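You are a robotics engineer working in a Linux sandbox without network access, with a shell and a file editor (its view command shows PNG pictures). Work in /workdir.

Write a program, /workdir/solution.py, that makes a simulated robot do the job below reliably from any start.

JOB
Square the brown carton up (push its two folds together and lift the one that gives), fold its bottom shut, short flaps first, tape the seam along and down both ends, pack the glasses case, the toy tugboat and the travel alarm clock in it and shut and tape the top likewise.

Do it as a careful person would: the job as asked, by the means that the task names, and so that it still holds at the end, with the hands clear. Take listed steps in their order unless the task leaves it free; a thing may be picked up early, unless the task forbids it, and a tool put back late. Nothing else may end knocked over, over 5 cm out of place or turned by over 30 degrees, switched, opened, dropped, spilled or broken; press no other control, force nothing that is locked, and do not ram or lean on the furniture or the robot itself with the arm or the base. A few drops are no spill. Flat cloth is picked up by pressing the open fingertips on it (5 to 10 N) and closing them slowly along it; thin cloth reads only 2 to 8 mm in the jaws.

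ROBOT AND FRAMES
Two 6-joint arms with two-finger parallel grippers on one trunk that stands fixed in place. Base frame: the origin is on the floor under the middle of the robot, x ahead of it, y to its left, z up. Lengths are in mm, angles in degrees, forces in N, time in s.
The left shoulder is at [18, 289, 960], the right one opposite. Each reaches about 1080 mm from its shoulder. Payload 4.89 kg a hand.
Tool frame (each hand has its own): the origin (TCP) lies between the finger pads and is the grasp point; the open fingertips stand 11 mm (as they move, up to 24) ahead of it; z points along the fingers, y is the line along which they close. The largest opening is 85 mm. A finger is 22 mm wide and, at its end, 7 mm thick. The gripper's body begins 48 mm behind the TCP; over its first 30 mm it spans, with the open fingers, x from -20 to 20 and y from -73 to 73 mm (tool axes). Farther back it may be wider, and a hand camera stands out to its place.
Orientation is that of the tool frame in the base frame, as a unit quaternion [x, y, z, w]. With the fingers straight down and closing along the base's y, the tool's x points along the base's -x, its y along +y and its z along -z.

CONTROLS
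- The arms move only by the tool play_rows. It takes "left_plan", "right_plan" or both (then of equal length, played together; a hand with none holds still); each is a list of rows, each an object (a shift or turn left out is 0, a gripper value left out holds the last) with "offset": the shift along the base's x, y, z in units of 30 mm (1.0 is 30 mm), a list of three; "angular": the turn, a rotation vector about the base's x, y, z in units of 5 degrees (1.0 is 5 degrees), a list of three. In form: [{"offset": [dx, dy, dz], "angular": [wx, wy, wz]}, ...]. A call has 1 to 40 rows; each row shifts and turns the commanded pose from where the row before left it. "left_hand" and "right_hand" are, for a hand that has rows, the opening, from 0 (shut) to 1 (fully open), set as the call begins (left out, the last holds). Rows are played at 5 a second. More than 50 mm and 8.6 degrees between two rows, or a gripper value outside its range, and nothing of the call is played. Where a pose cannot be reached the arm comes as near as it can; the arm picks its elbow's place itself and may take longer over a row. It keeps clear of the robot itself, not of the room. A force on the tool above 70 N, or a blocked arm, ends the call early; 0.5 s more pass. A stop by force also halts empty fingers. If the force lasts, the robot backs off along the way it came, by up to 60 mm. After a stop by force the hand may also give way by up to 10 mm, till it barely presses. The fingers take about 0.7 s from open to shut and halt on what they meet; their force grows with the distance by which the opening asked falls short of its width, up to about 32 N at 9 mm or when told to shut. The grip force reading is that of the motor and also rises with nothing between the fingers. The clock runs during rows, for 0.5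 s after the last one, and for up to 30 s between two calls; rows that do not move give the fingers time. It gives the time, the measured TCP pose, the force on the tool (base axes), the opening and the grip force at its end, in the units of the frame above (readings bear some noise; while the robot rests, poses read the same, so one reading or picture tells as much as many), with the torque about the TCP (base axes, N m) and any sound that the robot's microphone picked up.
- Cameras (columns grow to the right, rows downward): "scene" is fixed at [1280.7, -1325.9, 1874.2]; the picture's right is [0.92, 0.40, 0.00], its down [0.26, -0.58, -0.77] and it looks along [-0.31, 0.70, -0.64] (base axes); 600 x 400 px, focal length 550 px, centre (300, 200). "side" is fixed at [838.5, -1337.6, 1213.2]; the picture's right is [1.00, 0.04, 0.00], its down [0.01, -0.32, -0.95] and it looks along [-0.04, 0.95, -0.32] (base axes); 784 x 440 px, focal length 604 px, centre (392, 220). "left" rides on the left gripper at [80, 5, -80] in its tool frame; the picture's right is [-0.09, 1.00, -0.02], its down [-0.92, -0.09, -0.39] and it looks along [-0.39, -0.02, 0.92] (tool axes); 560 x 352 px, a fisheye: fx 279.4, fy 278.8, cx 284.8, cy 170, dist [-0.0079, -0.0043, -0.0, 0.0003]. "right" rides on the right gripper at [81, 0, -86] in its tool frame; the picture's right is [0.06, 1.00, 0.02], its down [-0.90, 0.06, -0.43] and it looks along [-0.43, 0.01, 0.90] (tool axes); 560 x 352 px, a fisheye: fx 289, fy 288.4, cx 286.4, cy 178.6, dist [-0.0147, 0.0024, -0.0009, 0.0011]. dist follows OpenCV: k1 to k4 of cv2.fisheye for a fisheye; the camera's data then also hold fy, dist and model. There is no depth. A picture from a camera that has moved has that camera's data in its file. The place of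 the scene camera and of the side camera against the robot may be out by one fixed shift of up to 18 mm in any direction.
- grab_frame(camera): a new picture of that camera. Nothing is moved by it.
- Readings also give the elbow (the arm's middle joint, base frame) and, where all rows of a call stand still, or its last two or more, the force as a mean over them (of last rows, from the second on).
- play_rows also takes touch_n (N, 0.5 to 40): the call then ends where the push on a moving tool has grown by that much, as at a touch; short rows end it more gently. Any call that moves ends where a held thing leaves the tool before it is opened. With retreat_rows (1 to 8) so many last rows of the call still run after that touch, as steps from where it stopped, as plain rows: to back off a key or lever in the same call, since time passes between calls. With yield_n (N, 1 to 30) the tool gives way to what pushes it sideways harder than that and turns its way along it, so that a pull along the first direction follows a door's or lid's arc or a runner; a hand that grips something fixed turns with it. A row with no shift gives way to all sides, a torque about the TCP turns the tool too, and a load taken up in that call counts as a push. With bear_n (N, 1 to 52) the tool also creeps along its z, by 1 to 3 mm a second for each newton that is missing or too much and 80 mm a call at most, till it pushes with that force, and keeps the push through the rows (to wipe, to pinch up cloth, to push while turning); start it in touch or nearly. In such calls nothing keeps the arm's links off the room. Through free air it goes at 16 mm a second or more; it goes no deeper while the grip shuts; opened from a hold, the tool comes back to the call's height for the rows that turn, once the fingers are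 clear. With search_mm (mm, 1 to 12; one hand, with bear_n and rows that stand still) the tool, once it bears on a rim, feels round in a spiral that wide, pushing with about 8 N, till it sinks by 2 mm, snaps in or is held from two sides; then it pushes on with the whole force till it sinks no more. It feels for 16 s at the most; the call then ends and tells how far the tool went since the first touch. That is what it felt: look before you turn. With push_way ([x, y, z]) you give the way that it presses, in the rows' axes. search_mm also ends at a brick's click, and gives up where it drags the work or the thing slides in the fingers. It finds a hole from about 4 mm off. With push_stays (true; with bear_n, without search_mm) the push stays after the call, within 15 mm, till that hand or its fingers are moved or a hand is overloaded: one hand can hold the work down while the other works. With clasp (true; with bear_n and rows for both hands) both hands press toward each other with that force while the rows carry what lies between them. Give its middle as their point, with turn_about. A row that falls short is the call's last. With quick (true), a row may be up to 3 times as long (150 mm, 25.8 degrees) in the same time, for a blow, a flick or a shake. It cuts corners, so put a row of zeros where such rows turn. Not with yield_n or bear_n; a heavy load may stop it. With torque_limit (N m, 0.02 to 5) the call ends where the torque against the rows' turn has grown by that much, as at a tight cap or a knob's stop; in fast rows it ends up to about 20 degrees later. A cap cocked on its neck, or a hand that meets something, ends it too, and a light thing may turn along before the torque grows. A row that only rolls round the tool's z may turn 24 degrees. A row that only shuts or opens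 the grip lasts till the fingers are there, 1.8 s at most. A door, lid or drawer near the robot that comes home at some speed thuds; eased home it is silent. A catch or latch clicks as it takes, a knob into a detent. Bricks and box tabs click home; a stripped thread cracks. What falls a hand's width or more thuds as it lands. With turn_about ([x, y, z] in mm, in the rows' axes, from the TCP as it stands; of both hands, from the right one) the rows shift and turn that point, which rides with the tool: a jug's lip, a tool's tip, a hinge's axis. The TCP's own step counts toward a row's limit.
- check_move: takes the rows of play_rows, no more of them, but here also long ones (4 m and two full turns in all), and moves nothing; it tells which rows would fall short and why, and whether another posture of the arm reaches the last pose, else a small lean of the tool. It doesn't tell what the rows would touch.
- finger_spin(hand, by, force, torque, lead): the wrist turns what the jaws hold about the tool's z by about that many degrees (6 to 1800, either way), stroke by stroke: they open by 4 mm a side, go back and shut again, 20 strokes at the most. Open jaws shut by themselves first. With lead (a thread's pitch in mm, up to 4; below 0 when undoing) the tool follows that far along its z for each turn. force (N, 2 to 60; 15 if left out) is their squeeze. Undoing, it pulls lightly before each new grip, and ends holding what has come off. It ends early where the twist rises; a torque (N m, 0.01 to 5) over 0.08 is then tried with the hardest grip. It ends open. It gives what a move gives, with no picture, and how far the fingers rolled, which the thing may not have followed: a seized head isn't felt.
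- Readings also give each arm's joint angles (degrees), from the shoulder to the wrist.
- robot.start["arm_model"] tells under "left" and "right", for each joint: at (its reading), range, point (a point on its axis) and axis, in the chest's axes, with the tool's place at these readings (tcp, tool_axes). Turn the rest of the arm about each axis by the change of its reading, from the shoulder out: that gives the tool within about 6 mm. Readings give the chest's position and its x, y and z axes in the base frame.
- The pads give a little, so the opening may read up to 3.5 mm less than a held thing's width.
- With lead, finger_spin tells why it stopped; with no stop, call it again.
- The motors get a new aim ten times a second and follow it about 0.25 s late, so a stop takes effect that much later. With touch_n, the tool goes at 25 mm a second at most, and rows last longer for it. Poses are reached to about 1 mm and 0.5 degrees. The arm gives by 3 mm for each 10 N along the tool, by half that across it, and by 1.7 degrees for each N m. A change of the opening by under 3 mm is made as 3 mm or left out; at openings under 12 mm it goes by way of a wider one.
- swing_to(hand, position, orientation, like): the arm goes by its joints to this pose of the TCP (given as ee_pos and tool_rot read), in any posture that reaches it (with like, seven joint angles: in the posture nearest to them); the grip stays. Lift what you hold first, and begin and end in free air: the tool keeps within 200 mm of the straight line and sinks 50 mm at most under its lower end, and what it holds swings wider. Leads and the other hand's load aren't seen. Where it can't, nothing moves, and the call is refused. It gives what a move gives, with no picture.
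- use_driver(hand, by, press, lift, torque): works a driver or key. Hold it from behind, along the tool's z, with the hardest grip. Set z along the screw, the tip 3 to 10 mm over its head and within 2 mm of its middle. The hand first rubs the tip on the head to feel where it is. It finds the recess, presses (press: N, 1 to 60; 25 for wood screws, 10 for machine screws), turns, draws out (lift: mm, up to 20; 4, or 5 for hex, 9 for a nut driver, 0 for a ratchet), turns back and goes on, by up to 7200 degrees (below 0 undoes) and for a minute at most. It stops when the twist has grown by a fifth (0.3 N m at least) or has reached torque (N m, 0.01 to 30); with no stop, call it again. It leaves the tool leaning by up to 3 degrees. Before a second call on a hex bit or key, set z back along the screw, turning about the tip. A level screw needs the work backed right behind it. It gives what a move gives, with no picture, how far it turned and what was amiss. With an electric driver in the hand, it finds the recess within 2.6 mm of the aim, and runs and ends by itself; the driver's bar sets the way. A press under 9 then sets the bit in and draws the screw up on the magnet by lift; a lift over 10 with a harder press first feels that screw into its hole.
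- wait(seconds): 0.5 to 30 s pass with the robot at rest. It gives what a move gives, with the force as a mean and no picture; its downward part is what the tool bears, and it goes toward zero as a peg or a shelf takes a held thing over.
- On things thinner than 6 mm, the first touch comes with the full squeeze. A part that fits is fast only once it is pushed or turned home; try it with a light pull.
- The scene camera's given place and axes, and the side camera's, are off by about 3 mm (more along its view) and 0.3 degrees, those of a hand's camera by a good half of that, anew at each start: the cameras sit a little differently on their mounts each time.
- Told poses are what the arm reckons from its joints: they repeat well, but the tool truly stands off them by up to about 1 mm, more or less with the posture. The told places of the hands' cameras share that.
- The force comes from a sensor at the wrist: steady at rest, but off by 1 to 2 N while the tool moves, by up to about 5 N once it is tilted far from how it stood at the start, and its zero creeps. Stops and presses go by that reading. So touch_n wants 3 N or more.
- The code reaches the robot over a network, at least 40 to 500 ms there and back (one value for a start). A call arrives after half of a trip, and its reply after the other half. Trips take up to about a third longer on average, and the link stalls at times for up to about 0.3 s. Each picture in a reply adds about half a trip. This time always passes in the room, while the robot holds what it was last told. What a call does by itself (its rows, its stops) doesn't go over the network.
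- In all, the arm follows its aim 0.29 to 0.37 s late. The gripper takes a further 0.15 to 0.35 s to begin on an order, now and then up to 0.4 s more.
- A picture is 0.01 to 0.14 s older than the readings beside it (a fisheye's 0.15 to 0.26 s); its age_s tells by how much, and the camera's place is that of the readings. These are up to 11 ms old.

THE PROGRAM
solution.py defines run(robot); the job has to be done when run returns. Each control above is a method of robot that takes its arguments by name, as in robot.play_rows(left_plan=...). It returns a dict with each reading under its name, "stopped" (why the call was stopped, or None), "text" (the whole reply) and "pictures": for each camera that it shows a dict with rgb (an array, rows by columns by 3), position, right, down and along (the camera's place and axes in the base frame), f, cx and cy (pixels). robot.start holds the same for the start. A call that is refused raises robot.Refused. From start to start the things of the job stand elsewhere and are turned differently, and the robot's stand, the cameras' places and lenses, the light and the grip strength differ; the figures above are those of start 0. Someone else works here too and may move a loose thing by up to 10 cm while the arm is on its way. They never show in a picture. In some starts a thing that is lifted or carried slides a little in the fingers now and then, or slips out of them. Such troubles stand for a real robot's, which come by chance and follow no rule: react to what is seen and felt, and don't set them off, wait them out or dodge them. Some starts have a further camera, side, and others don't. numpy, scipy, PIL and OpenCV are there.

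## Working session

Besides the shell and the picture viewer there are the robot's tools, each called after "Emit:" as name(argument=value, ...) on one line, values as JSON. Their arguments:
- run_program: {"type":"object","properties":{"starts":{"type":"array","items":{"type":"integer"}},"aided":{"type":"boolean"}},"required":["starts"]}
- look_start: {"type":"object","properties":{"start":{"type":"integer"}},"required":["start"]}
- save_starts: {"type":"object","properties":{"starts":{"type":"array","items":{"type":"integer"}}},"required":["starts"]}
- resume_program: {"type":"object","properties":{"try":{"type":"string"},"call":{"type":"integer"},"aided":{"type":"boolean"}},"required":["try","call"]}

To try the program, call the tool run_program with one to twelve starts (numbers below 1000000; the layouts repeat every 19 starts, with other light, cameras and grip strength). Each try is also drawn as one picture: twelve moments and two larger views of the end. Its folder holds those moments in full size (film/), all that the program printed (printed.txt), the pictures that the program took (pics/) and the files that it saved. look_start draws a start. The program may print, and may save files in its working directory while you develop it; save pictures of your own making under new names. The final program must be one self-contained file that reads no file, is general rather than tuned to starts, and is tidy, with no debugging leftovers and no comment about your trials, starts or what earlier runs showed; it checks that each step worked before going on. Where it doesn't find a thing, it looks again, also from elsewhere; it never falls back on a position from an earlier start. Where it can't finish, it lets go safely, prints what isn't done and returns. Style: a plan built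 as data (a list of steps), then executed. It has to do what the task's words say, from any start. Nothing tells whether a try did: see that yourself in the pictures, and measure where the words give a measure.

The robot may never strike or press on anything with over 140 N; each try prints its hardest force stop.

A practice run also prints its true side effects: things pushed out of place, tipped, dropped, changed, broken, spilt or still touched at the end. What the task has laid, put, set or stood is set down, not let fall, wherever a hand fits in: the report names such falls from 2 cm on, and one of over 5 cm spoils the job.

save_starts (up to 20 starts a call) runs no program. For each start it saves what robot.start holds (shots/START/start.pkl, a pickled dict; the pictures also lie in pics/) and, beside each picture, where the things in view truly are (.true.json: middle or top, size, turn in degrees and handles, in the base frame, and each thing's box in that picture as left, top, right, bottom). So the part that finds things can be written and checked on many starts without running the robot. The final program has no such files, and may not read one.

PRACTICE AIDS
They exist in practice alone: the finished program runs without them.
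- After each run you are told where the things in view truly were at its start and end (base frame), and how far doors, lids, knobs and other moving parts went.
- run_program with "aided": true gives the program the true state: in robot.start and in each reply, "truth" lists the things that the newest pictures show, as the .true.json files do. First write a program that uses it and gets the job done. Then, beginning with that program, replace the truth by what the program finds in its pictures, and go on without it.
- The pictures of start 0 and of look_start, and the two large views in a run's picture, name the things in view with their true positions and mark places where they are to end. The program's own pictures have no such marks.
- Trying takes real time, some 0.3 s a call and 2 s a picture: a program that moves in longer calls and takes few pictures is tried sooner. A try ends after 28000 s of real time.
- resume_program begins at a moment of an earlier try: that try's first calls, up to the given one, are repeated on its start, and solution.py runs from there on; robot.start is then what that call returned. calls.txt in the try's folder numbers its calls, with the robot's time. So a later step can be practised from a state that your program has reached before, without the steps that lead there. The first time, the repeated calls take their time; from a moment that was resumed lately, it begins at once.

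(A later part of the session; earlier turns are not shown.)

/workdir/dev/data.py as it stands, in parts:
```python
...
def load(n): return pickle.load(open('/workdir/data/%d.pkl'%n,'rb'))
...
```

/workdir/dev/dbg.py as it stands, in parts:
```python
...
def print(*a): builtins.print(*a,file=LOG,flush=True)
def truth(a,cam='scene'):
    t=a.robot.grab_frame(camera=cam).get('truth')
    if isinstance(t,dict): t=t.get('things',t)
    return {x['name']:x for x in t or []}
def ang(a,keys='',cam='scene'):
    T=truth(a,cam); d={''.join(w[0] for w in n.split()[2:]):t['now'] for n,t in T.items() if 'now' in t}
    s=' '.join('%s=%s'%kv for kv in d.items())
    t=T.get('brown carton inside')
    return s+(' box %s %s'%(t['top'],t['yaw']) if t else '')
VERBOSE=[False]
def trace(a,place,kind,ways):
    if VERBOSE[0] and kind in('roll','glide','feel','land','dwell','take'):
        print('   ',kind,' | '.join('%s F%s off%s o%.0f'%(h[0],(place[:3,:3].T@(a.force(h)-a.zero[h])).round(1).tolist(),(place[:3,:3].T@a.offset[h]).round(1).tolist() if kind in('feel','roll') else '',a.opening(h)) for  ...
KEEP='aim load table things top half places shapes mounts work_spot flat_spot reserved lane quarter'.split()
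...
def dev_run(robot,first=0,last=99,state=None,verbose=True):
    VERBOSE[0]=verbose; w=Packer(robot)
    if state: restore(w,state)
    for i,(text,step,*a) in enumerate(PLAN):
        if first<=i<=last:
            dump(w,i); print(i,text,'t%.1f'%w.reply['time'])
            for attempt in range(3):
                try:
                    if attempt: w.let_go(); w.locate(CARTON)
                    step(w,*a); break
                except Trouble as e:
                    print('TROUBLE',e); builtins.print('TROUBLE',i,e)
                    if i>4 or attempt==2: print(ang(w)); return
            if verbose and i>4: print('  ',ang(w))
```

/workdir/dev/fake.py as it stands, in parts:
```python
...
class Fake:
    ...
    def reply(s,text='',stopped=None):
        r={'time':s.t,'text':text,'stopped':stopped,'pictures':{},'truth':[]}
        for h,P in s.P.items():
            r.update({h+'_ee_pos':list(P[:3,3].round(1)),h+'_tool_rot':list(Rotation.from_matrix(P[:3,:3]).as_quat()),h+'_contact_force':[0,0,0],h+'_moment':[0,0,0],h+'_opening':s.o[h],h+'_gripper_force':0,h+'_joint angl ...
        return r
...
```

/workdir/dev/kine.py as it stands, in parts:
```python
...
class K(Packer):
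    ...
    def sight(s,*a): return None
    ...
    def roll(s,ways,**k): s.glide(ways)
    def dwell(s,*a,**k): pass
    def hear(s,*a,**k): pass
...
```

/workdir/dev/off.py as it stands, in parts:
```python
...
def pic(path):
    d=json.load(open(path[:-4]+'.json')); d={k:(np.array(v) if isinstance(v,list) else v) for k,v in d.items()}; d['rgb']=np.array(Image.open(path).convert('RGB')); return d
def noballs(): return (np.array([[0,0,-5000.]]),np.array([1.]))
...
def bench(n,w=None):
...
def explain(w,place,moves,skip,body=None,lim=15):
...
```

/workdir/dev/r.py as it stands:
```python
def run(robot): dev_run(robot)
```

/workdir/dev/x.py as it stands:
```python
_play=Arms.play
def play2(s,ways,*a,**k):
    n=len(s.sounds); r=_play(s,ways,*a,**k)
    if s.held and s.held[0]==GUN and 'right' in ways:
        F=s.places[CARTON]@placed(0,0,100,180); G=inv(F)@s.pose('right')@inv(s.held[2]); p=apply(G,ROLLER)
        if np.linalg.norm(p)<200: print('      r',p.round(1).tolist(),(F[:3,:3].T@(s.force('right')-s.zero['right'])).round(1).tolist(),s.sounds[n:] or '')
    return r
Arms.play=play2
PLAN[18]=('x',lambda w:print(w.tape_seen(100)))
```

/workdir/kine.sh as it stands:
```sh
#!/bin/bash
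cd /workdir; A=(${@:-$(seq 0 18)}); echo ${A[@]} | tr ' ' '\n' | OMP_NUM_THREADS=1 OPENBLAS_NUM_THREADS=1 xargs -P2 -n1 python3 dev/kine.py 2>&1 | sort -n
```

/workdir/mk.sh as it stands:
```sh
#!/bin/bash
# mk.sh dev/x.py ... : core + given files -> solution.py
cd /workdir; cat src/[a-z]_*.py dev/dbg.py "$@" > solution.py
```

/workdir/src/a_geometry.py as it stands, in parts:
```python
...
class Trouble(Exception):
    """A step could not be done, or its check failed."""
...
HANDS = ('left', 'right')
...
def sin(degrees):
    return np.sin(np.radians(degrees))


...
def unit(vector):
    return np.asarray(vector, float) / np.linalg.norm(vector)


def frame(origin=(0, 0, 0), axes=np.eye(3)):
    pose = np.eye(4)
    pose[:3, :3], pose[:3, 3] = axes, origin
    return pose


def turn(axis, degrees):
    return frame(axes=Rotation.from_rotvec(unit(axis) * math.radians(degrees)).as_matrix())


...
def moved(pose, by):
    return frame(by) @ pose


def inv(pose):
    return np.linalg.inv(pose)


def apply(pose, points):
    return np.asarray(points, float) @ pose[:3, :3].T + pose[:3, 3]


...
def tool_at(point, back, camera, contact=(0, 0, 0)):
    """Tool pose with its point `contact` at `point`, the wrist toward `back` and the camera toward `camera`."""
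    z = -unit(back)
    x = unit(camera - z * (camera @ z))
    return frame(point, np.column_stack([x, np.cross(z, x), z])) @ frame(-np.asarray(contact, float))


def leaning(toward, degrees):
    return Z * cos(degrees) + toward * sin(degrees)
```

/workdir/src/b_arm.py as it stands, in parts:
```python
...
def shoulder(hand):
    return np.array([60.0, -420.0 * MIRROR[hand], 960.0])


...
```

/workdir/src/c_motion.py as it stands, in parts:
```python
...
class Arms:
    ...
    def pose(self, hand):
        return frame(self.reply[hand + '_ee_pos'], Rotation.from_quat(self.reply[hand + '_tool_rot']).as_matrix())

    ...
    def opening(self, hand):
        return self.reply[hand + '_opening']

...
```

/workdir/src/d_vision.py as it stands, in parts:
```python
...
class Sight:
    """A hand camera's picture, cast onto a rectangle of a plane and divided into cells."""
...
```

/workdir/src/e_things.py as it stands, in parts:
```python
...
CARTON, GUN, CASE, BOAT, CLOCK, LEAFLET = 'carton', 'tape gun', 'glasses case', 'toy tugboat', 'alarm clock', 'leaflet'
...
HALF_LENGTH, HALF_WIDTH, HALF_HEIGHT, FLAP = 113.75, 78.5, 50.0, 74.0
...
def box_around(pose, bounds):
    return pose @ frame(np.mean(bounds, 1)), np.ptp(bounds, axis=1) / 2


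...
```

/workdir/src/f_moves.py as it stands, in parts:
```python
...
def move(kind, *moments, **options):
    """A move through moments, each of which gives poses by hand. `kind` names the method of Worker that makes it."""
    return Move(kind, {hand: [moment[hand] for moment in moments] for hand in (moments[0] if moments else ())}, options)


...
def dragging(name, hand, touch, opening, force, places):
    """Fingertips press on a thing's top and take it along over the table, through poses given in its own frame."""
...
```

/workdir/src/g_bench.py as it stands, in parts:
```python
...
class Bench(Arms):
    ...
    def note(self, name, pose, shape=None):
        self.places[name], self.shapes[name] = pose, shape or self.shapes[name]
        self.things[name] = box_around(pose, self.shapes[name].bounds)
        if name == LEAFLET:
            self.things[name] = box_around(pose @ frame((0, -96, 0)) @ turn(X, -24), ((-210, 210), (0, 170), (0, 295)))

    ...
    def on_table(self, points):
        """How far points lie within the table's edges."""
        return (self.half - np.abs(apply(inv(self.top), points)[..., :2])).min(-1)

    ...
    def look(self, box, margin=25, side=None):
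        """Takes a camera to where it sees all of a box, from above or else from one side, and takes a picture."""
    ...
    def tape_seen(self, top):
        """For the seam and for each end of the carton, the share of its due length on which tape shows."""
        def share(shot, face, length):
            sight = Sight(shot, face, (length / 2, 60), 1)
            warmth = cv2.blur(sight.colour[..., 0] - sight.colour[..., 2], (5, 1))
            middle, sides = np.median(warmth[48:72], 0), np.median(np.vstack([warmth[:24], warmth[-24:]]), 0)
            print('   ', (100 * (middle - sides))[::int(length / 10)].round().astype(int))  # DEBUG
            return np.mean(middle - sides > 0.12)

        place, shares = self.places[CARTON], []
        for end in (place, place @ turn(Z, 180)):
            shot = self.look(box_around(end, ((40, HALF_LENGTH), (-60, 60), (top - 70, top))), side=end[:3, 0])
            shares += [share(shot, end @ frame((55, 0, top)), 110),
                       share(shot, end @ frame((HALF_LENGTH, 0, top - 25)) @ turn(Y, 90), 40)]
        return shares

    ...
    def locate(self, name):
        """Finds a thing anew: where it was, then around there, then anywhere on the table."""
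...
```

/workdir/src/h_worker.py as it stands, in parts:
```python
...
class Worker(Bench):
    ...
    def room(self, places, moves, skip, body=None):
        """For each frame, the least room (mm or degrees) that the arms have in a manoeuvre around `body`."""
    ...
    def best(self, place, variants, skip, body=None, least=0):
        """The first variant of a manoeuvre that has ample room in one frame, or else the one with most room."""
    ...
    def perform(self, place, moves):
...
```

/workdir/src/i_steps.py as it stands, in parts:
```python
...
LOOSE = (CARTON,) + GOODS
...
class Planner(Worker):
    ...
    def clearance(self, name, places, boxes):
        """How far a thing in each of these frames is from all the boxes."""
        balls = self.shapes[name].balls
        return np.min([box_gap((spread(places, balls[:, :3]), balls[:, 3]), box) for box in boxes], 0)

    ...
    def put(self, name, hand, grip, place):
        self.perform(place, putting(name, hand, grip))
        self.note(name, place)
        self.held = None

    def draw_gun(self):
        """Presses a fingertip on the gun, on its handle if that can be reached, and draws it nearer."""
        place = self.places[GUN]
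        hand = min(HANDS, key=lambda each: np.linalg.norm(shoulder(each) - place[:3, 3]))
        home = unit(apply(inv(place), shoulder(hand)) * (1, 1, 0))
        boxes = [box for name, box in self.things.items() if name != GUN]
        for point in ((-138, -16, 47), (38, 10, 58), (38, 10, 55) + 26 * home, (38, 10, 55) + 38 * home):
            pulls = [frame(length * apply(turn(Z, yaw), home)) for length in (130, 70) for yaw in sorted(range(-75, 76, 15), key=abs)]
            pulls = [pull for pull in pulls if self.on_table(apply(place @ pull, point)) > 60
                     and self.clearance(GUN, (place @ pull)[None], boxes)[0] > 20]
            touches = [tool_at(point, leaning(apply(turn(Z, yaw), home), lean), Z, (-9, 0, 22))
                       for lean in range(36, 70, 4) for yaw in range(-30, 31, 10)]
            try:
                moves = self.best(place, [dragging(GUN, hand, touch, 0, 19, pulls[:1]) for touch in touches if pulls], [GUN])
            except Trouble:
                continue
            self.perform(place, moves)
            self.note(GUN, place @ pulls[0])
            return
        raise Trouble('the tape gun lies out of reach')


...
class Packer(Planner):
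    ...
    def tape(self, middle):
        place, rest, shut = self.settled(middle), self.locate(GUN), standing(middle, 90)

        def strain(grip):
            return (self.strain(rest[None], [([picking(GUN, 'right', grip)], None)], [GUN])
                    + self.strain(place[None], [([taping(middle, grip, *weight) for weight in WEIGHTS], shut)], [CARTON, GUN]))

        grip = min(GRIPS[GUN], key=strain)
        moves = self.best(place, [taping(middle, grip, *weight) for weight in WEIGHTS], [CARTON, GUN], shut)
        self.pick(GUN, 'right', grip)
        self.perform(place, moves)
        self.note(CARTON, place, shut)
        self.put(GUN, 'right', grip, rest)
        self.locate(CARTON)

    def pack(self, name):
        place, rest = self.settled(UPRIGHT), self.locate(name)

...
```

```bash
cd /workdir && cat > /tmp/t.py <<'E'
exec(open('/workdir/dev/off.py').read())
s=pickle.load(open('/workdir/shots/7/start.pkl','rb'))
print(np.array(s['arm_model']['right']['range']).tolist())
import os
for run in ('042','043'):
    R=glob.glob('/workdir/runs/%s*'%run)[0]; st=pickle.load(open(R+'/state18.pkl','rb')); place=st['places'][CARTON]
    P=[p for p in sorted(glob.glob(R+'/pics/*.png')) if 'scene' not in p and 'side' not in p][-2:]
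    for end,p in zip((place, place @ turn(Z, 180)),P):
        for face,length in ((end @ frame((55, 0, 100)), 110),(end @ frame((HALF_LENGTH, 0, 75)) @ turn(Y, 90), 40)):
            s=Sight((pic(p),noballs()),face,(length/2,60),1); c=cv2.blur(s.colour,(5,1))
            d=np.median(c[48:72],0)-np.median(np.vstack([c[:24],c[-24:]]),0)
            print(run,(100*np.linalg.norm(d,axis=-1))[::length//10].round().astype(int), (100*d[::length//2]).round().astype(int).tolist())
R=glob.glob('/workdir/runs/041*')[0]
print([os.path.basename(p) for p in sorted(glob.glob(R+'/pics/*.png'))][-45:])
E
python3 /tmp/t.py
```

```text
[[-170.0, 170.0], [-95.0, 112.0], [0.0, 0.0], [2.0, 164.0], [-66.0, 273.0], [-170.0, 170.0], [-175.0, 175.0]]
042 [32 28 26 21 16 14 18 29 42 53] [[7, -8, -30], [14, 4, -2]]
042 [  9   8   9  10   9  10   9  11  66 100] [[-5, -6, -5], [-6, -6, -5]]
042 [28 26 26 29 29 28 28 27 27 29] [[7, -8, -26], [6, -9, -26]]
042 [84 87 92 92 93 92 92 95 93 93] [[10, -18, -81], [2, -24, -89]]
043 [46 44 39 34 29 21 16 19 28 37] [[5, -13, -43], [13, -1, -16]]
043 [103 104 103 103 103  99 100  99  98  97] [[-5, -31, -99], [-4, -29, -94]]
043 [25 25 26 25 27 25 27 26 24 27] [[9, -6, -22], [9, -7, -23]]
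043 [ 90  97  99  99  95  98  97  97 101 100] [[6, -19, -88], [-2, -28, -94]]
['174_scene.png', '176_right.png', '181_right.png', '183_right.png', '188_left.png', '245_left.png', '246_scene.png', '251_left.png', '252_right.png', '264_right.png', '265_scene.png', '270_left.png', '271_right.png', '284_right.png', '285_scene.png', '287_left.png', '290_left.png', '292_left.png', '298_left.png', '307_right.png', '308_scene.png', '310_left.png', '315_left.png', '317_left.png', '324_left.png', '332_right.png', '333_scene.png', '335_left.png', '338_left.png', '340_left.png', '346_left.png', '355_right.png', '356_scene.png', '360_left.png', '361_right.png', '365_scene.png', '387_left.png', '388_scene.png', '390_right.png', '394_right.png', '396_right.png', '401_left.png', '455_left.png', '456_scene.png', '460_scene.png']
```

```bash
cd /workdir && python3 - <<'E'
s=open('src/i_steps.py').read()
a=s.index("        for point in ((-138, -16, 47)"); b=s.index("            self.perform(place, moves)\n            self.note(GUN, place @ pulls[0])")
s=s[:a]+"""        slants = [tool_at(0 * Z, leaning(apply(turn(Z, yaw), home), lean), Z) @ turn(Z, roll)
                  for lean in range(36, 72, 3) for yaw in range(-36, 37, 3) for roll in (0, -20, 20)]
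        slants = np.array([pose @ frame((9, 5 * pose[2, 1] / sin(20), -22)) for pose in slants])
        for point in [(-138, -16, 47)] + [(38, 10, 56) + radius * home for radius in (20, 32, 44)]:
            pulls = [frame(length * apply(turn(Z, yaw), home)) for length in (130, 70) for yaw in sorted(range(-75, 76, 15), key=abs)]
            pulls = [pull for pull in pulls if self.on_table(apply(place @ pull, point)) > 60
                     and self.clearance(GUN, (place @ pull)[None], boxes)[0] > 20]
            touches = moved(slants, point)
            touches = touches[np.argsort(-self.room(place @ touches, [move('fly', {hand: np.eye(4)}, opening=0)], [GUN]))[:25]]
            try:
                moves = self.best(place, [dragging(GUN, hand, touch, 0, 19, pulls[:1]) for touch in touches if pulls], [GUN])
            except Trouble:
                continue
"""+s[b:]
s=s.replace("""        self.put(GUN, 'right', grip, rest)
        self.locate(CARTON)
""","""        self.put(GUN, 'right', grip, rest)
        self.locate(CARTON)
        if min(self.tape_seen(middle + HALF_HEIGHT)) < 0.7:
            raise Trouble('the tape does not cover the seam and both ends')
""")
open('src/i_steps.py','w').write(s)
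s=open('src/g_bench.py').read()
s=s.replace("""            warmth = cv2.blur(sight.colour[..., 0] - sight.colour[..., 2], (5, 1))
            middle, sides = np.median(warmth[48:72], 0), np.median(np.vstack([warmth[:24], warmth[-24:]]), 0)
            print('   ', (100 * (middle - sides))[::int(length / 10)].round().astype(int))  # DEBUG
            return np.mean(middle - sides > 0.12)
""","""            colour = cv2.blur(sight.colour, (5, 1))
            middle, sides = np.median(colour[48:72], 0), np.median(np.vstack([colour[:24], colour[-24:]]), 0)
            print('   ', (100 * np.ptp(middle - sides, axis=-1))[::int(length / 10)].round().astype(int))  # DEBUG
            return np.mean(np.ptp(middle - sides, axis=-1) > 0.08)
""").replace("top - 25)) @ turn(Y, 90), 40)","top - 23)) @ turn(Y, 90), 36)")
open('src/g_bench.py','w').write(s)
s=open('dev/dbg.py').read()
s=s.replace("if i>4 or attempt==2: print(ang(w)); return","print(ang(w), where(w))\n                    if attempt==2: return")
s=s.replace("VERBOSE=[False]","""def where(a):
    T=truth(a); return '; '.join('%s %s %s'%(n.split()[-1],t.get('middle',t.get('centre')),t.get('yaw')) for n,t in T.items() if 'carton' not in n)
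VERBOSE=[False]""").replace("""a.opening(h)) for h in ways or HANDS).replace(', ',',')""","""a.opening(h))+(' g%.0f'%a.reply[h+'_gripper_force'] if kind=='take' else '') for h in ways or HANDS).replace(', ',',')""")
open('dev/dbg.py','w').write(s)
s=open('dev/kine.py').read()
s=s.replace("    def dwell(","    def tape_seen(s,top):\n        for end in (s.places[CARTON],s.places[CARTON]@turn(Z,180)): s.look(box_around(end, ((40, HALF_LENGTH), (-60, 60), (top - 70, top))), side=end[:3, 0])\n        return [1]\n    def dwell(")
open('dev/kine.py','w').write(s)
E
head -c 600 shots/4/pics/*scene.true.json; echo; ./kine.sh
```

```text
{"time_s": 0.0, "things": [{"name": "brown carton", "centre": [577.0, -6.0, 718.0], "size": [220.0, 96.0, 4.0], "yaw": -94.0, "tilt": 0, "foot_top_z": [716.0, 719.0]}, {"name": "glasses case", "centre": [895.0, 138.0, 732.0], "size": [140.0, 52.0, 32.0], "yaw": -50.0, "tilt": 0, "foot_top_z": [716.0, 748.0], "box": [223, 70, 284, 107]}, {"name": "brown carton inside", "top": [535.0, -3.0, 794.0], "size": [208.0, 138.0], "yaw": -94.0}, {"name": "toy tugboat", "centre": [861.0, 45.0, 738.0], "size": [92.0, 42.0, 44.0], "yaw": 64.0, "tilt": 0, "foot_top_z": [716.0, 760.0], "box": [274, 92, 311, 1
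0 ok sim 852 cpu 27 
1 ok sim 930 cpu 21 
2 ok sim 898 cpu 34 
3 ok sim 990 cpu 21 
4 ok sim 860 cpu 26 
5 ok sim 920 cpu 34 
6 ok sim 973 cpu 27 
7 FAIL bring the tape gun within reach: the tape gun lies out of reach sim 141 cpu 15 
8 ok sim 945 cpu 16 
9 ok sim 909 cpu 31 
10 ok sim 887 cpu 23 
11 FAIL bring the tape gun within reach: the tape gun lies out of reach sim 157 cpu 11 
12 ok sim 884 cpu 26 
13 ok sim 852 cpu 27 
14 ok sim 929 cpu 22 
15 FAIL bring the tape gun within reach: the tape gun lies out of reach sim 151 cpu 9 
16 ok sim 974 cpu 20 
17 ok sim 843 cpu 22 
18 ok sim 991 cpu 22 
```

```bash
cd /workdir && cat > /tmp/t.py <<'E'
exec(open('/workdir/dev/off.py').read())
w=bench(11); place=w.places[GUN]; hand='left'; home = unit(apply(inv(place), shoulder(hand)) * (1, 1, 0))
V=[(lean,yaw,roll) for lean in range(36, 72, 3) for yaw in range(-36, 37, 3) for roll in (0, -20, 20)]
slants = [tool_at(0 * Z, leaning(apply(turn(Z, yaw), home), lean), Z) @ turn(Z, roll) for lean,yaw,roll in V]
slants = np.array([pose @ frame((9, 5 * pose[2, 1] / sin(20), -22)) for pose in slants])
for r in (32,44):
    T=moved(slants,(38,10,56)+r*home); room=w.room(place@T,[move('fly', {hand: np.eye(4)}, opening=0)], [GUN]+list(LOOSE)); k=room.argmax()
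    print(r,V[k],room[k])
    explain(w,place,dragging(GUN,hand,T[k],0,19,[frame(130*home)]),[GUN]+list(LOOSE))
E
python3 /tmp/t.py
```

```text
32 (54, -6, -20) -0.006409141190772516
   0 F l.q6=-0 l.leaflet=-69
   1  l.q6=-0 l.leaflet=-90
   2  l.q6=-1 l.leaflet=-98
   3  l.q6=-1 l.leaflet=-70
44 (54, 24, -20) 2.1716775916164295
   1  l.q3=3 l.leaflet=-1
   2  l.leaflet=-11
```

```bash
cd /workdir && ./mk.sh dev/r.py
```

```text
(no output)
```

Emit:
run_program(starts=[1,2,3,4,5,9], aided=true)

```text
start 1: the program ran to its end; ended at 766 s after 252 calls; force stops 1, the hardest at 70 N; side effects: none; picture: runs/044_start1/film.png
truly, at the start (base frame, mm): brown carton middle [782.0, -193.0, 716.0], turned -75.0 degrees; glasses case middle [774.0, 12.0, 731.0], turned -25.0 degrees; brown carton inside top [741.0, -204.0, 793.0], turned -75.0 degrees; toy tugboat middle [642.0, -58.0, 737.0], turned -11.0 degrees; travel alarm clock middle [547.0, -171.0, 742.0], turned 148.0 degrees; brown carton front bottom flap middle [699.0, -215.0, 716.0], turned to 0.0 degrees (shut 90.0, open 0.0); brown carton back bottom flap middle [738.0, -360.0, 725.0], turned to 0.0 degrees (shut 90.0, open 0.0); brown carton left bottom flap middle [693.0, -181.0, 723.0], turned to 0.0 degrees (shut 90.0, open 0.0); brown carton right bottom flap middle [751.0, -393.0, 719.0], turned to -0.0 degrees (shut 90.0, open 0.0); brown carton left wall middle [773.0, -159.0, 723.0], turned to 2.0 degrees (shut 90.0, open 0.0); brown carton back wall middle [821.0, -338.0, 725.0], turned to 178.0 degrees (shut 90.0, open 0.0); brown carton left top flap middle [853.0, -138.0, 723.0], turned to 0.0 degrees (shut 90.0, open 0.0)
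truly, at the end (base frame, mm): brown carton middle [593.0, -89.0, 839.0], turned -51.0 degrees; glasses case middle [784.0, 162.0, 731.0], turned -30.0 degrees; brown carton inside top [652.0, -41.0, 881.0], turned -51.0 degrees; toy tugboat middle [829.0, 290.0, 737.0], turned -31.0 degrees; travel alarm clock middle [1030.0, -256.0, 742.0], turned 120.0 degrees; red tape gun middle [1113.0, -488.0, 744.0], turned 26.0 degrees; brown carton back bottom flap middle [692.0, -9.0, 915.0], turned to 42.9 degrees (shut 90.0, open 0.0); brown carton front bottom flap middle [612.0, -73.0, 916.0], turned to 41.1 degrees (shut 90.0, open 0.0); brown carton left bottom flap middle [606.0, 16.0, 885.0], turned to 86.3 degrees (shut 90.0, open 0.0); brown carton right bottom flap middle [699.0, -98.0, 885.0], turned to 86.5 degrees (shut 90.0, open 0.0); brown carton back wall middle [713.0, 7.0, 839.0], turned to 90.3 degrees (shut 90.0, open 0.0); brown carton left wall middle [582.0, 46.0, 839.0], turned to 89.7 degrees (shut 90.0, open 0.0); brown carton right wall middle [723.0, -128.0, 839.0], turned to 89.7 degrees (shut 90.0, open 0.0); leaflet middle [1115.0, -45.0, 847.0], turned -51.0 degrees
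truly, parts that move: brown carton front bottom flap turns from 90 (shut) to 0 (open) degrees: 0 at the start, 0 to 74.4 on the way, 41.1 at the end; brown carton back bottom flap turns from 90 (shut) to 0 (open) degrees: 0 at the start, -1.8 to 76 on the way, 42.9 at the end; brown carton left bottom flap turns from 90 (shut) to 0 (open) degrees: 0 at the start, -0.1 to 124.5 on the way, 86.3 at the end; brown carton right bottom flap turns from 90 (shut) to 0 (open) degrees: -0 at the start, -0 to 122.3 on the way, 86.5 at the end; brown carton left wall turns from 90 (shut) to 0 (open) degrees: 2 at the start, 2 to 135 on the way, 89.7 at the end; brown carton back wall turns from 90 (shut) to 0 (open) degrees: 178 at the start, 45 to 178 on the way, 90.3 at the end; brown carton left top flap turns from 90 (shut) to 0 (open) degrees: 0 at the start, -0.1 to 0 on the way, -0.1 at the end; brown carton front top flap turns from 90 (shut) to 0 (open) degrees: 0 at the start, 0 to 1.4 on the way, 0.9 at the end
TROUBLE 0 the left hand does not feel what it should press on
TROUBLE 8 stopped in row 13 (left hand): the force on the tool passed its limit at 70 N (the readings are from after the stop); the commanded pose is now the measured one
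TROUBLE 9 the arms have no room for this
TROUBLE 9 the arms have no room for this
TROUBLE 9 the arms have no room for this

start 2: the program ran to its end; ended at 1168 s after 454 calls; force stops 0; side effects: none; picture: runs/044_start2/film.png
truly, at the start (base frame, mm): brown carton middle [727.0, -274.0, 718.0], turned -43.0 degrees; glasses case middle [604.0, 59.0, 732.0], turned -69.0 degrees; brown carton inside top [699.0, -305.0, 795.0], turned -43.0 degrees; toy tugboat middle [489.0, -136.0, 738.0], turned -24.0 degrees; travel alarm clock middle [775.0, -44.0, 743.0], turned -7.0 degrees; brown carton left top flap middle [757.0, -190.0, 725.0], turned to 0.0 degrees (shut 90.0, open 0.0); brown carton left bottom flap middle [645.0, -311.0, 725.0], turned to 0.0 degrees (shut 90.0, open 0.0); brown carton front bottom flap middle [669.0, -338.0, 718.0], turned to 0.0 degrees (shut 90.0, open 0.0); brown carton left wall middle [701.0, -251.0, 725.0], turned to 2.0 degrees (shut 90.0, open 0.0); brown carton front top flap middle [786.0, -211.0, 718.0], turned to 0.0 degrees (shut 90.0, open 0.0); brown carton back bottom flap middle [779.0, -440.0, 727.0], turned to 0.0 degrees (shut 90.0, open 0.0); brown carton right bottom flap middle [807.0, -461.0, 721.0], turned to -0.0 degrees (shut 90.0, open 0.0)
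truly, at the end (base frame, mm): brown carton middle [604.0, -3.0, 766.0], turned -45.0 degrees; glasses case middle [509.0, -73.0, 740.0], turned 133.0 degrees; brown carton inside top [550.0, -57.0, 724.0], turned -45.0 degrees; toy tugboat middle [564.0, -25.0, 745.0], turned -43.0 degrees; travel alarm clock middle [807.0, 9.0, 731.0], turned 40.0 degrees; brown carton front top flap middle [604.0, -3.0, 853.0], turned to 0.8 degrees (shut 90.0, open 0.0); brown carton right wall middle [631.0, -138.0, 766.0], turned to 87.5 degrees (shut 90.0, open 0.0); brown carton front bottom flap middle [577.0, -30.0, 718.0], turned to 90.2 degrees (shut 90.0, open 0.0); brown carton right bottom flap middle [603.0, -112.0, 722.0], turned to 89.9 degrees (shut 90.0, open 0.0); brown carton right top flap middle [631.0, -138.0, 849.0], turned to 0.0 degrees (shut 90.0, open 0.0); leaflet middle [1072.0, -79.0, 849.0], turned -47.0 degrees; brown carton back bottom flap middle [527.0, -89.0, 718.0], turned to 90.2 degrees (shut 90.0, open 0.0); brown carton left bottom flap middle [501.0, -6.0, 722.0], turned to 89.9 degrees (shut 90.0, open 0.0); brown carton left wall middle [473.0, 20.0, 766.0], turned to 87.5 degrees (shut 90.0, open 0.0); brown carton back wall middle [500.0, -115.0, 766.0], turned to 92.5 degrees (shut 90.0, open 0.0); brown carton left top flap middle [473.0, 20.0, 849.0], turned to -0.0 degrees (shut 90.0, open 0.0)
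truly, parts that move: brown carton left top flap turns from 90 (shut) to 0 (open) degrees: 0 at the start, 0 to 0 on the way, -0 at the end; brown carton left bottom flap turns from 90 (shut) to 0 (open) degrees: 0 at the start, 0 to 123.1 on the way, 89.9 at the end; brown carton front bottom flap turns from 90 (shut) to 0 (open) degrees: 0 at the start, -1.8 to 90.3 on the way, 90.2 at the end; brown carton left wall turns from 90 (shut) to 0 (open) degrees: 2 at the start, 2 to 135 on the way, 87.5 at the end; brown carton front top flap turns from 90 (shut) to 0 (open) degrees: 0 at the start, 0 to 3.8 on the way, 0.8 at the end; brown carton back bottom flap turns from 90 (shut) to 0 (open) degrees: 0 at the start, 0 to 90.3 on the way, 90.2 at the end; brown carton right bottom flap turns from 90 (shut) to 0 (open) degrees: -0 at the start, -0.1 to 122.1 on the way, 89.9 at the end; brown carton back top flap turns from 90 (shut) to 0 (open) degrees: 0 at the start, -0.9 to 0.9 on the way, 0.5 at the end
TROUBLE 9 the tape was not heard to rip
TROUBLE 14 stopped in row 5 (left hand): the held thing left the tool; the commanded pose is now the measured one
TROUBLE 14 stopped in row 6 (left hand): the held thing left the tool; the commanded pose is now the measured one
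TROUBLE 14 the alarm clock has moved

start 3: the program ran to its end; ended at 501 s after 182 calls; force stops 0; side effects: none; picture: runs/044_start3/film.png
truly, at the start (base frame, mm): brown carton middle [846.0, -347.0, 715.0], turned -61.0 degrees; glasses case middle [855.0, -114.0, 729.0], turned 55.0 degrees; brown carton inside top [809.0, -367.0, 791.0], turned -61.0 degrees; toy tugboat middle [682.0, -221.0, 735.0], turned 66.0 degrees; travel alarm clock middle [609.0, -111.0, 740.0], turned -102.0 degrees; brown carton left bottom flap middle [757.0, -355.0, 721.0], turned to 0.0 degrees (shut 90.0, open 0.0); brown carton front bottom flap middle [770.0, -388.0, 715.0], turned to 0.0 degrees (shut 90.0, open 0.0); brown carton left wall middle [829.0, -316.0, 721.0], turned to 2.0 degrees (shut 90.0, open 0.0); brown carton back bottom flap middle [842.0, -520.0, 724.0], turned to 0.0 degrees (shut 90.0, open 0.0)
truly, at the end (base frame, mm): brown carton middle [605.0, -128.0, 715.0], turned -59.0 degrees; glasses case middle [874.0, 39.0, 729.0], turned 60.0 degrees; brown carton inside top [568.0, -149.0, 791.0], turned -59.0 degrees; toy tugboat middle [751.0, 93.0, 735.0], turned 60.0 degrees; travel alarm clock middle [952.0, -52.0, 740.0], turned -90.0 degrees; red tape gun middle [900.0, -637.0, 742.0], turned 112.0 degrees; brown carton right bottom flap middle [629.0, -329.0, 717.0], turned to -0.0 degrees (shut 90.0, open 0.0); brown carton right wall middle [699.0, -287.0, 717.0], turned to 2.0 degrees (shut 90.0, open 0.0); brown carton back bottom flap middle [607.0, -301.0, 724.0], turned to 0.0 degrees (shut 90.0, open 0.0); brown carton right top flap middle [770.0, -245.0, 717.0], turned to -0.0 degrees (shut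 90.0, open 0.0); brown carton back wall middle [681.0, -257.0, 724.0], turned to 178.0 degrees (shut 90.0, open 0.0); brown carton back top flap middle [755.0, -212.0, 724.0], turned to 0.0 degrees (shut 90.0, open 0.0)
truly, parts that move: brown carton left bottom flap turns from 90 (shut) to 0 (open) degrees: 0 at the start, 0 to 0 on the way, 0 at the end; brown carton front bottom flap turns from 90 (shut) to 0 (open) degrees: 0 at the start, 0 to 0 on the way, 0 at the end; brown carton left wall turns from 90 (shut) to 0 (open) degrees: 2 at the start, 2 to 2 on the way, 2 at the end; brown carton back bottom flap turns from 90 (shut) to 0 (open) degrees: 0 at the start, 0 to 0 on the way, 0 at the end; brown carton left top flap turns from 90 (shut) to 0 (open) degrees: 0 at the start, 0 to 0 on the way, 0 at the end; brown carton front top flap turns from 90 (shut) to 0 (open) degrees: 0 at the start, 0 to 0 on the way, 0 at the end; brown carton back top flap turns from 90 (shut) to 0 (open) degrees: 0 at the start, 0 to 0 on the way, 0 at the end; brown carton back wall turns from 90 (shut) to 0 (open) degrees: 178 at the start, 178 to 178 on the way, 178 at the end
TROUBLE 2 the alarm clock has moved
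TROUBLE 4 the tape gun has moved
TROUBLE 4 the tape gun has moved
TROUBLE 4 the tape gun is not to be seen as it should be

start 4: the program ran to its end; ended at 136 s after 66 calls; force stops 0; side effects: none; picture: runs/044_start4/film.png
truly, at the start (base frame, mm): brown carton middle [577.0, -6.0, 718.0], turned -94.0 degrees; glasses case middle [895.0, 138.0, 732.0], turned -50.0 degrees; brown carton inside top [535.0, -3.0, 794.0], turned -94.0 degrees; toy tugboat middle [861.0, 45.0, 738.0], turned 64.0 degrees; travel alarm clock middle [800.0, 132.0, 743.0], turned -133.0 degrees; leaflet middle [807.0, -292.0, 848.0], turned -126.0 degrees; brown carton back top flap middle [652.0, -161.0, 727.0], turned to 0.0 degrees (shut 90.0, open 0.0); brown carton back wall middle [566.0, -155.0, 727.0], turned to 178.0 degrees (shut 90.0, open 0.0); brown carton back bottom flap middle [480.0, -149.0, 727.0], turned to 0.0 degrees (shut 90.0, open 0.0); brown carton front top flap middle [663.0, -12.0, 718.0], turned to 0.0 degrees (shut 90.0, open 0.0); red tape gun middle [358.0, -361.0, 745.0], turned -52.0 degrees; brown carton left top flap middle [661.0, 23.0, 724.0], turned to 0.0 degrees (shut 90.0, open 0.0); brown carton left wall middle [579.0, 29.0, 724.0], turned to 2.0 degrees (shut 90.0, open 0.0); brown carton front bottom flap middle [490.0, 0.0, 718.0], turned to 0.0 degrees (shut 90.0, open 0.0)
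truly, at the end (base frame, mm): glasses case middle [895.0, 138.0, 732.0], turned -50.0 degrees; brown carton inside top [535.0, -3.0, 794.0], turned -94.0 degrees; toy tugboat middle [861.0, 45.0, 738.0], turned 64.0 degrees; travel alarm clock middle [800.0, 132.0, 743.0], turned -133.0 degrees
truly, parts that move: brown carton back top flap turns from 90 (shut) to 0 (open) degrees: 0 at the start, 0 to 0 on the way, 0 at the end; brown carton back wall turns from 90 (shut) to 0 (open) degrees: 178 at the start, 178 to 178 on the way, 178 at the end; brown carton back bottom flap turns from 90 (shut) to 0 (open) degrees: 0 at the start, 0 to 0 on the way, 0 at the end; brown carton front top flap turns from 90 (shut) to 0 (open) degrees: 0 at the start, 0 to 0 on the way, 0 at the end; brown carton left top flap turns from 90 (shut) to 0 (open) degrees: 0 at the start, 0 to 0 on the way, 0 at the end; brown carton left wall turns from 90 (shut) to 0 (open) degrees: 2 at the start, 2 to 2 on the way, 2 at the end; brown carton front bottom flap turns from 90 (shut) to 0 (open) degrees: 0 at the start, 0 to 0 on the way, 0 at the end; brown carton left bottom flap turns from 90 (shut) to 0 (open) degrees: 0 at the start, 0 to 0 on the way, 0 at the end
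TROUBLE 0 not found: glasses case
TROUBLE 0 not found: glasses case
TROUBLE 0 not found: glasses case

start 5: the program ran to its end; ended at 1165 s after 421 calls; force stops 0; side effects: lp carton back bottom is still touched; lp carton front bottom is still touched; lp gun is still touched; picture: runs/044_start5/film.png
truly, at the start (base frame, mm): brown carton middle [765.0, -326.0, 722.0], turned -45.0 degrees; glasses case middle [689.0, 46.0, 736.0], turned 155.0 degrees; brown carton inside top [735.0, -356.0, 799.0], turned -45.0 degrees; toy tugboat middle [511.0, -53.0, 742.0], turned 53.0 degrees; travel alarm clock middle [576.0, -163.0, 747.0], turned 131.0 degrees; brown carton left bottom flap middle [682.0, -360.0, 728.0], turned to 0.0 degrees (shut 90.0, open 0.0); brown carton front bottom flap middle [704.0, -387.0, 722.0], turned to 0.0 degrees (shut 90.0, open 0.0); brown carton left top flap middle [798.0, -243.0, 728.0], turned to 0.0 degrees (shut 90.0, open 0.0); brown carton left wall middle [740.0, -301.0, 728.0], turned to 2.0 degrees (shut 90.0, open 0.0)
truly, at the end (base frame, mm): brown carton middle [497.0, -133.0, 844.0], turned -45.0 degrees; glasses case middle [742.0, 98.0, 736.0], turned 150.0 degrees; brown carton inside top [551.0, -78.0, 886.0], turned -45.0 degrees; toy tugboat middle [612.0, 178.0, 742.0], turned 60.0 degrees; travel alarm clock middle [780.0, 225.0, 747.0], turned 121.0 degrees; brown carton left bottom flap middle [499.0, -27.0, 888.0], turned to 90.0 degrees (shut 90.0, open 0.0); brown carton front bottom flap middle [524.0, -106.0, 892.0], turned to 90.3 degrees (shut 90.0, open 0.0); brown carton back bottom flap middle [578.0, -51.0, 892.0], turned to 90.3 degrees (shut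 90.0, open 0.0); brown carton left wall middle [472.0, 0.0, 844.0], turned to 89.8 degrees (shut 90.0, open 0.0); red tape gun middle [571.0, -97.0, 1056.0], turned -26.0 degrees; brown carton back wall middle [605.0, -24.0, 844.0], turned to 90.2 degrees (shut 90.0, open 0.0); brown carton right bottom flap middle [603.0, -130.0, 888.0], turned to 90.0 degrees (shut 90.0, open 0.0); brown carton left top flap middle [472.0, 0.0, 762.0], turned to -0.0 degrees (shut 90.0, open 0.0); brown carton front top flap middle [497.0, -133.0, 758.0], turned to 0.6 degrees (shut 90.0, open 0.0); brown carton back top flap middle [605.0, -25.0, 758.0], turned to 1.0 degrees (shut 90.0, open 0.0); brown carton right wall middle [630.0, -157.0, 844.0], turned to 89.8 degrees (shut 90.0, open 0.0)
truly, parts that move: brown carton left bottom flap turns from 90 (shut) to 0 (open) degrees: 0 at the start, 0 to 123.9 on the way, 90 at the end; brown carton front bottom flap turns from 90 (shut) to 0 (open) degrees: 0 at the start, -1.8 to 90.3 on the way, 90.3 at the end; brown carton left top flap turns from 90 (shut) to 0 (open) degrees: 0 at the start, 0 to 0 on the way, -0 at the end; brown carton left wall turns from 90 (shut) to 0 (open) degrees: 2 at the start, 2 to 135 on the way, 89.8 at the end; brown carton front top flap turns from 90 (shut) to 0 (open) degrees: 0 at the start, 0 to 3.9 on the way, 0.6 at the end; brown carton back top flap turns from 90 (shut) to 0 (open) degrees: 0 at the start, 0 to 1.1 on the way, 1 at the end; brown carton back wall turns from 90 (shut) to 0 (open) degrees: 178 at the start, 45 to 178 on the way, 90.2 at the end; brown carton right top flap turns from 90 (shut) to 0 (open) degrees: -0 at the start, -0 to -0 on the way, -0 at the end
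TROUBLE 2 the alarm clock has moved
TROUBLE 9 the tape does not cover the seam and both ends
TROUBLE 9 the tape does not cover the seam and both ends
TROUBLE 9 the tape was not heard to rip

start 9: the program ran to its end; ended at 977 s after 360 calls; force stops 0; side effects: none; picture: runs/044_start9/film.png
truly, at the start (base frame, mm): brown carton middle [725.0, -188.0, 713.0], turned -17.0 degrees; glasses case middle [758.0, 83.0, 727.0], turned -45.0 degrees; brown carton inside top [712.0, -228.0, 790.0], turned -17.0 degrees; toy tugboat middle [643.0, 39.0, 733.0], turned 132.0 degrees; travel alarm clock middle [588.0, -27.0, 738.0], turned 1.0 degrees; brown carton left bottom flap middle [667.0, -256.0, 720.0], turned to 0.0 degrees (shut 90.0, open 0.0); brown carton front bottom flap middle [699.0, -271.0, 713.0], turned to 0.0 degrees (shut 90.0, open 0.0); brown carton back bottom flap middle [842.0, -316.0, 722.0], turned to 0.0 degrees (shut 90.0, open 0.0); brown carton left wall middle [691.0, -178.0, 720.0], turned to 2.0 degrees (shut 90.0, open 0.0); brown carton right bottom flap middle [877.0, -322.0, 716.0], turned to -0.0 degrees (shut 90.0, open 0.0); brown carton left top flap middle [716.0, -99.0, 720.0], turned to 0.0 degrees (shut 90.0, open 0.0); brown carton back wall middle [868.0, -233.0, 722.0], turned to 178.0 degrees (shut 90.0, open 0.0)
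truly, at the end (base frame, mm): brown carton middle [520.0, -95.0, 835.0], turned -43.0 degrees; glasses case middle [758.0, 83.0, 727.0], turned -45.0 degrees; brown carton inside top [572.0, -38.0, 877.0], turned -43.0 degrees; toy tugboat middle [624.0, 202.0, 733.0], turned 120.0 degrees; travel alarm clock middle [748.0, 259.0, 738.0], turned 0.0 degrees; brown carton back bottom flap middle [605.0, -5.0, 907.0], turned to 52.3 degrees (shut 90.0, open 0.0); brown carton left bottom flap middle [518.0, 11.0, 882.0], turned to 86.7 degrees (shut 90.0, open 0.0); brown carton front bottom flap middle [522.0, -92.0, 922.0], turned to 4.8 degrees (shut 90.0, open 0.0)
truly, parts that move: brown carton left bottom flap turns from 90 (shut) to 0 (open) degrees: 0 at the start, 0 to 123.6 on the way, 86.7 at the end; brown carton front bottom flap turns from 90 (shut) to 0 (open) degrees: 0 at the start, -0.1 to 5 on the way, 4.8 at the end; brown carton back bottom flap turns from 90 (shut) to 0 (open) degrees: 0 at the start, 0 to 90.3 on the way, 52.3 at the end; brown carton left wall turns from 90 (shut) to 0 (open) degrees: 2 at the start, 2 to 135 on the way, 89.3 at the end; brown carton right bottom flap turns from 90 (shut) to 0 (open) degrees: -0 at the start, -0 to 121.8 on the way, 87.6 at the end; brown carton left top flap turns from 90 (shut) to 0 (open) degrees: 0 at the start, 0 to 0 on the way, -0 at the end; brown carton back wall turns from 90 (shut) to 0 (open) degrees: 178 at the start, 45 to 178 on the way, 90.7 at the end; brown carton front top flap turns from 90 (shut) to 0 (open) degrees: 0 at the start, -0.8 to 2.4 on the way, -0 at the end
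TROUBLE 2 the toy tugboat has moved
TROUBLE 9 the tape was not heard to rip
TROUBLE 9 the carton is not to be seen as it should be
TROUBLE 9 the carton is not to be seen as it should be
```

```bash
cd /workdir; cat > lg.sh <<'E'
#!/bin/bash
# lg.sh RUN_startN FIRST [LAST]: log of plan steps
sed -n "/^$2 /,/^$(( ${3:-$2} + 1 )) /p" /workdir/runs/$1/log.txt | sed 's/array(//; s/\.,/,/g; s/, */,/g; s/\[ */[/g; s/\.\])/]/; s/^ */ /; s/ off o/ o/g; s/np.float64//g; s/; the commanded pose.*//' | cut -c1-${W:-150}
E
chmod +x lg.sh; ./lg.sh 044_start1 0 1; ./lg.sh 044_start1 5 9
```

```text
 0 find the table and the things on it t1.2
 TROUBLE the left hand does not feel what it should press on
 lbf=0.0 lw=2.0 fbf=0.0 ltf=0.0 ftf=0.0 box [741.0,-204.0,793.0] -75.0 case [774.0,12.0,731.0] -25.0; tugboat [642.0,-58.0,737.0] -11.0; clock [547.0,
 locate carton ([803,-263,715],-74.5) 0.93
 1 choose where to work t136.7
 work [640. -53. 714.] -50 1.63
 flat [678. -126.  714.] -60 0.11
 2 put aside what is in the way t136.7
 5 square the carton up t403.3
 verify carton -0.05
 glide l F[-0.2,0.8,-0.3] o51 | r F[-0.2,-0.5,1.6] o51  t430
 feel l F[-39.2,0.7,8.7] off[5.6,-0.0,0.0] o51 | r F[36.6,1.0,0.6] off[-5.6,0.0,0.0] o52  t442
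 glide l F[-3.7,0.4,-2.7] o51 | r F[5.1,1.7,-1.9] o51  t448
 glide l F[0.0,0.2,-1.1] o51  t453
 glide r F[12.9,-0.1,26.9] o54  t455
 dwell l F[0.3,-0.0,-1.2] o51 | r F[12.4,0.1,27.5] o54  t460
 glide r F[-0.4,1.4,-1.0] o51  t467
 locate carton ([643,-53,714],-62.0) 0.93
 bw=89.0 bbf=0.1 btf=0.1 lw=91.0 lbf=-0.1 ltf=-0.1 rw=91.0 rbf=-0.0 rtf=-0.0 box [606.0,-78.0,793.0] -62.0
 6 turn its bottom up t475.2
 verify carton -0.46
 glide l F[-0.2,-0.0,0.0] o51 | r F[-0.3,-0.4,0.2] o51  t500
 feel l F[-11.7,-0.4,1.0] off[-0.0,-0.0,0.0] o51 | r F[10.9,-1.0,-0.8] off[0.0,0.0,0.0] o52  t507
 glide l F[-8.2,1.4,-2.0] o51 | r F[9.0,2.6,-5.5] o52  t513
 glide l F[-8.2,0.9,-0.1] o51 | r F[8.7,3.2,-6.1] o52  t515
 glide l F[1.9,4.1,-1.1] o51 | r F[-1.5,0.5,-5.5] o51  t518
 glide l F[1.5,3.7,-1.2] o51 | r F[-1.1,0.7,-6.0] o51  t520
 locate carton ([642,-49,714],-50.6) 0.93
 lbf=-0.1 bbf=0.1 fbf=0.0 rbf=-0.0 box [641.0,-53.0,881.0] -50.0
 7 fold the short bottom flaps t530.9
 verify carton -0.47
 glide l F[0.5,0.2,2.9] o0 | r F[-0.1,0.5,3.4] o0  t549
 dwell l F[1.0,0.1,2.2] o0 | r F[-0.2,0.4,3.1] o0  t555
 glide l F[-0.2,0.2,0.0] o0 | r F[0.5,0.2,-0.6] o0  t559
 rbf=72.3 lbf=73.4 bbf=0.1 fbf=0.0 lw=89.9 rw=89.9 bw=90.1 ltf=-0.1 rtf=-0.0 btf=0.6 ftf=0.3 box [639.0,-51.0,881.0] -51.0
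 8 fold the long bottom flaps t559.0
 TROUBLE stopped in row 13 (left hand): the force on the tool passed its limit at 70 N (the readings are from after the stop)
 bbf=-0.3 rbf=72.8 bw=89.5 lbf=74.3 fbf=-0.0 rw=90.5 lw=90.5 btf=1.5 rtf=-0.0 ltf=-0.1 ftf=0.3 box [653.0,-40.0,881.0] -51.0 case [784.0,162.0,731.0] 
 locate carton ([658,-41,714],-50.5) 0.54
 locate carton ([650,-36,714],-50.9) 0.56
 glide l F[0.0,-0.3,2.1] o85  t631
 glide r F[0.2,-0.0,0.3] o51  t647
 glide r F[0.7,0.5,7.0] o51  t655
 dwell l F[-0.2,-1.1,1.7] o85 | r F[0.7,0.7,6.3] o51  t661
 glide r F[0.4,-0.5,-0.1] o51  t664
 glide r F[0.2,0.1,-0.3] o51  t667
 glide l F[-0.3,-0.1,-0.2] o85  t670
 glide l F[0.5,0.8,0.5] o51  t675
 glide l F[-0.3,0.7,5.0] o51  t684
 dwell l F[-0.1,0.7,4.6] o51 | r F[0.6,-0.1,0.2] o51  t689
 glide l F[-0.1,0.5,-0.1] o51  t693
 locate carton ([654,-38,714],-51.2) 0.55
 fbf=41.1 bbf=42.9 lbf=86.3 rbf=86.5 lw=89.7 bw=90.3 rw=89.7 box [652.0,-41.0,881.0] -51.0
 9 tape the bottom t699.5
 locate tape gun ([1114,-487,714],26.6) 0.98
 TROUBLE the arms have no room for this
 fbf=41.1 bbf=42.9 lbf=86.3 rbf=86.5 lw=89.7 bw=90.3 rw=89.7 box [652.0,-41.0,881.0] -51.0 case [784.0,162.0,731.0] -30.0; tugboat [829.0,290.0,737.0]
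 locate carton ([648,-38,714],-51.3) 0.58
 locate tape gun ([1114,-488,714],26.6) 0.99
 TROUBLE the arms have no room for this
 bbf=42.9 fbf=41.1 lbf=86.3 rbf=86.5 bw=90.3 lw=89.7 rw=89.7 box [652.0,-41.0,881.0] -51.0 case [784.0,162.0,731.0] -30.0; tugboat [829.0,290.0,737.0]
 locate carton ([652,-43,714],-51.4) 0.61
 locate tape gun ([1114,-487,714],26.7) 0.99
 TROUBLE the arms have no room for this
 bbf=42.9 fbf=41.1 lbf=86.3 rbf=86.5 bw=90.3 lw=89.7 rw=89.7 box [652.0,-41.0,881.0] -51.0 case [784.0,162.0,731.0] -30.0; tugboat [829.0,290.0,737.0]
```

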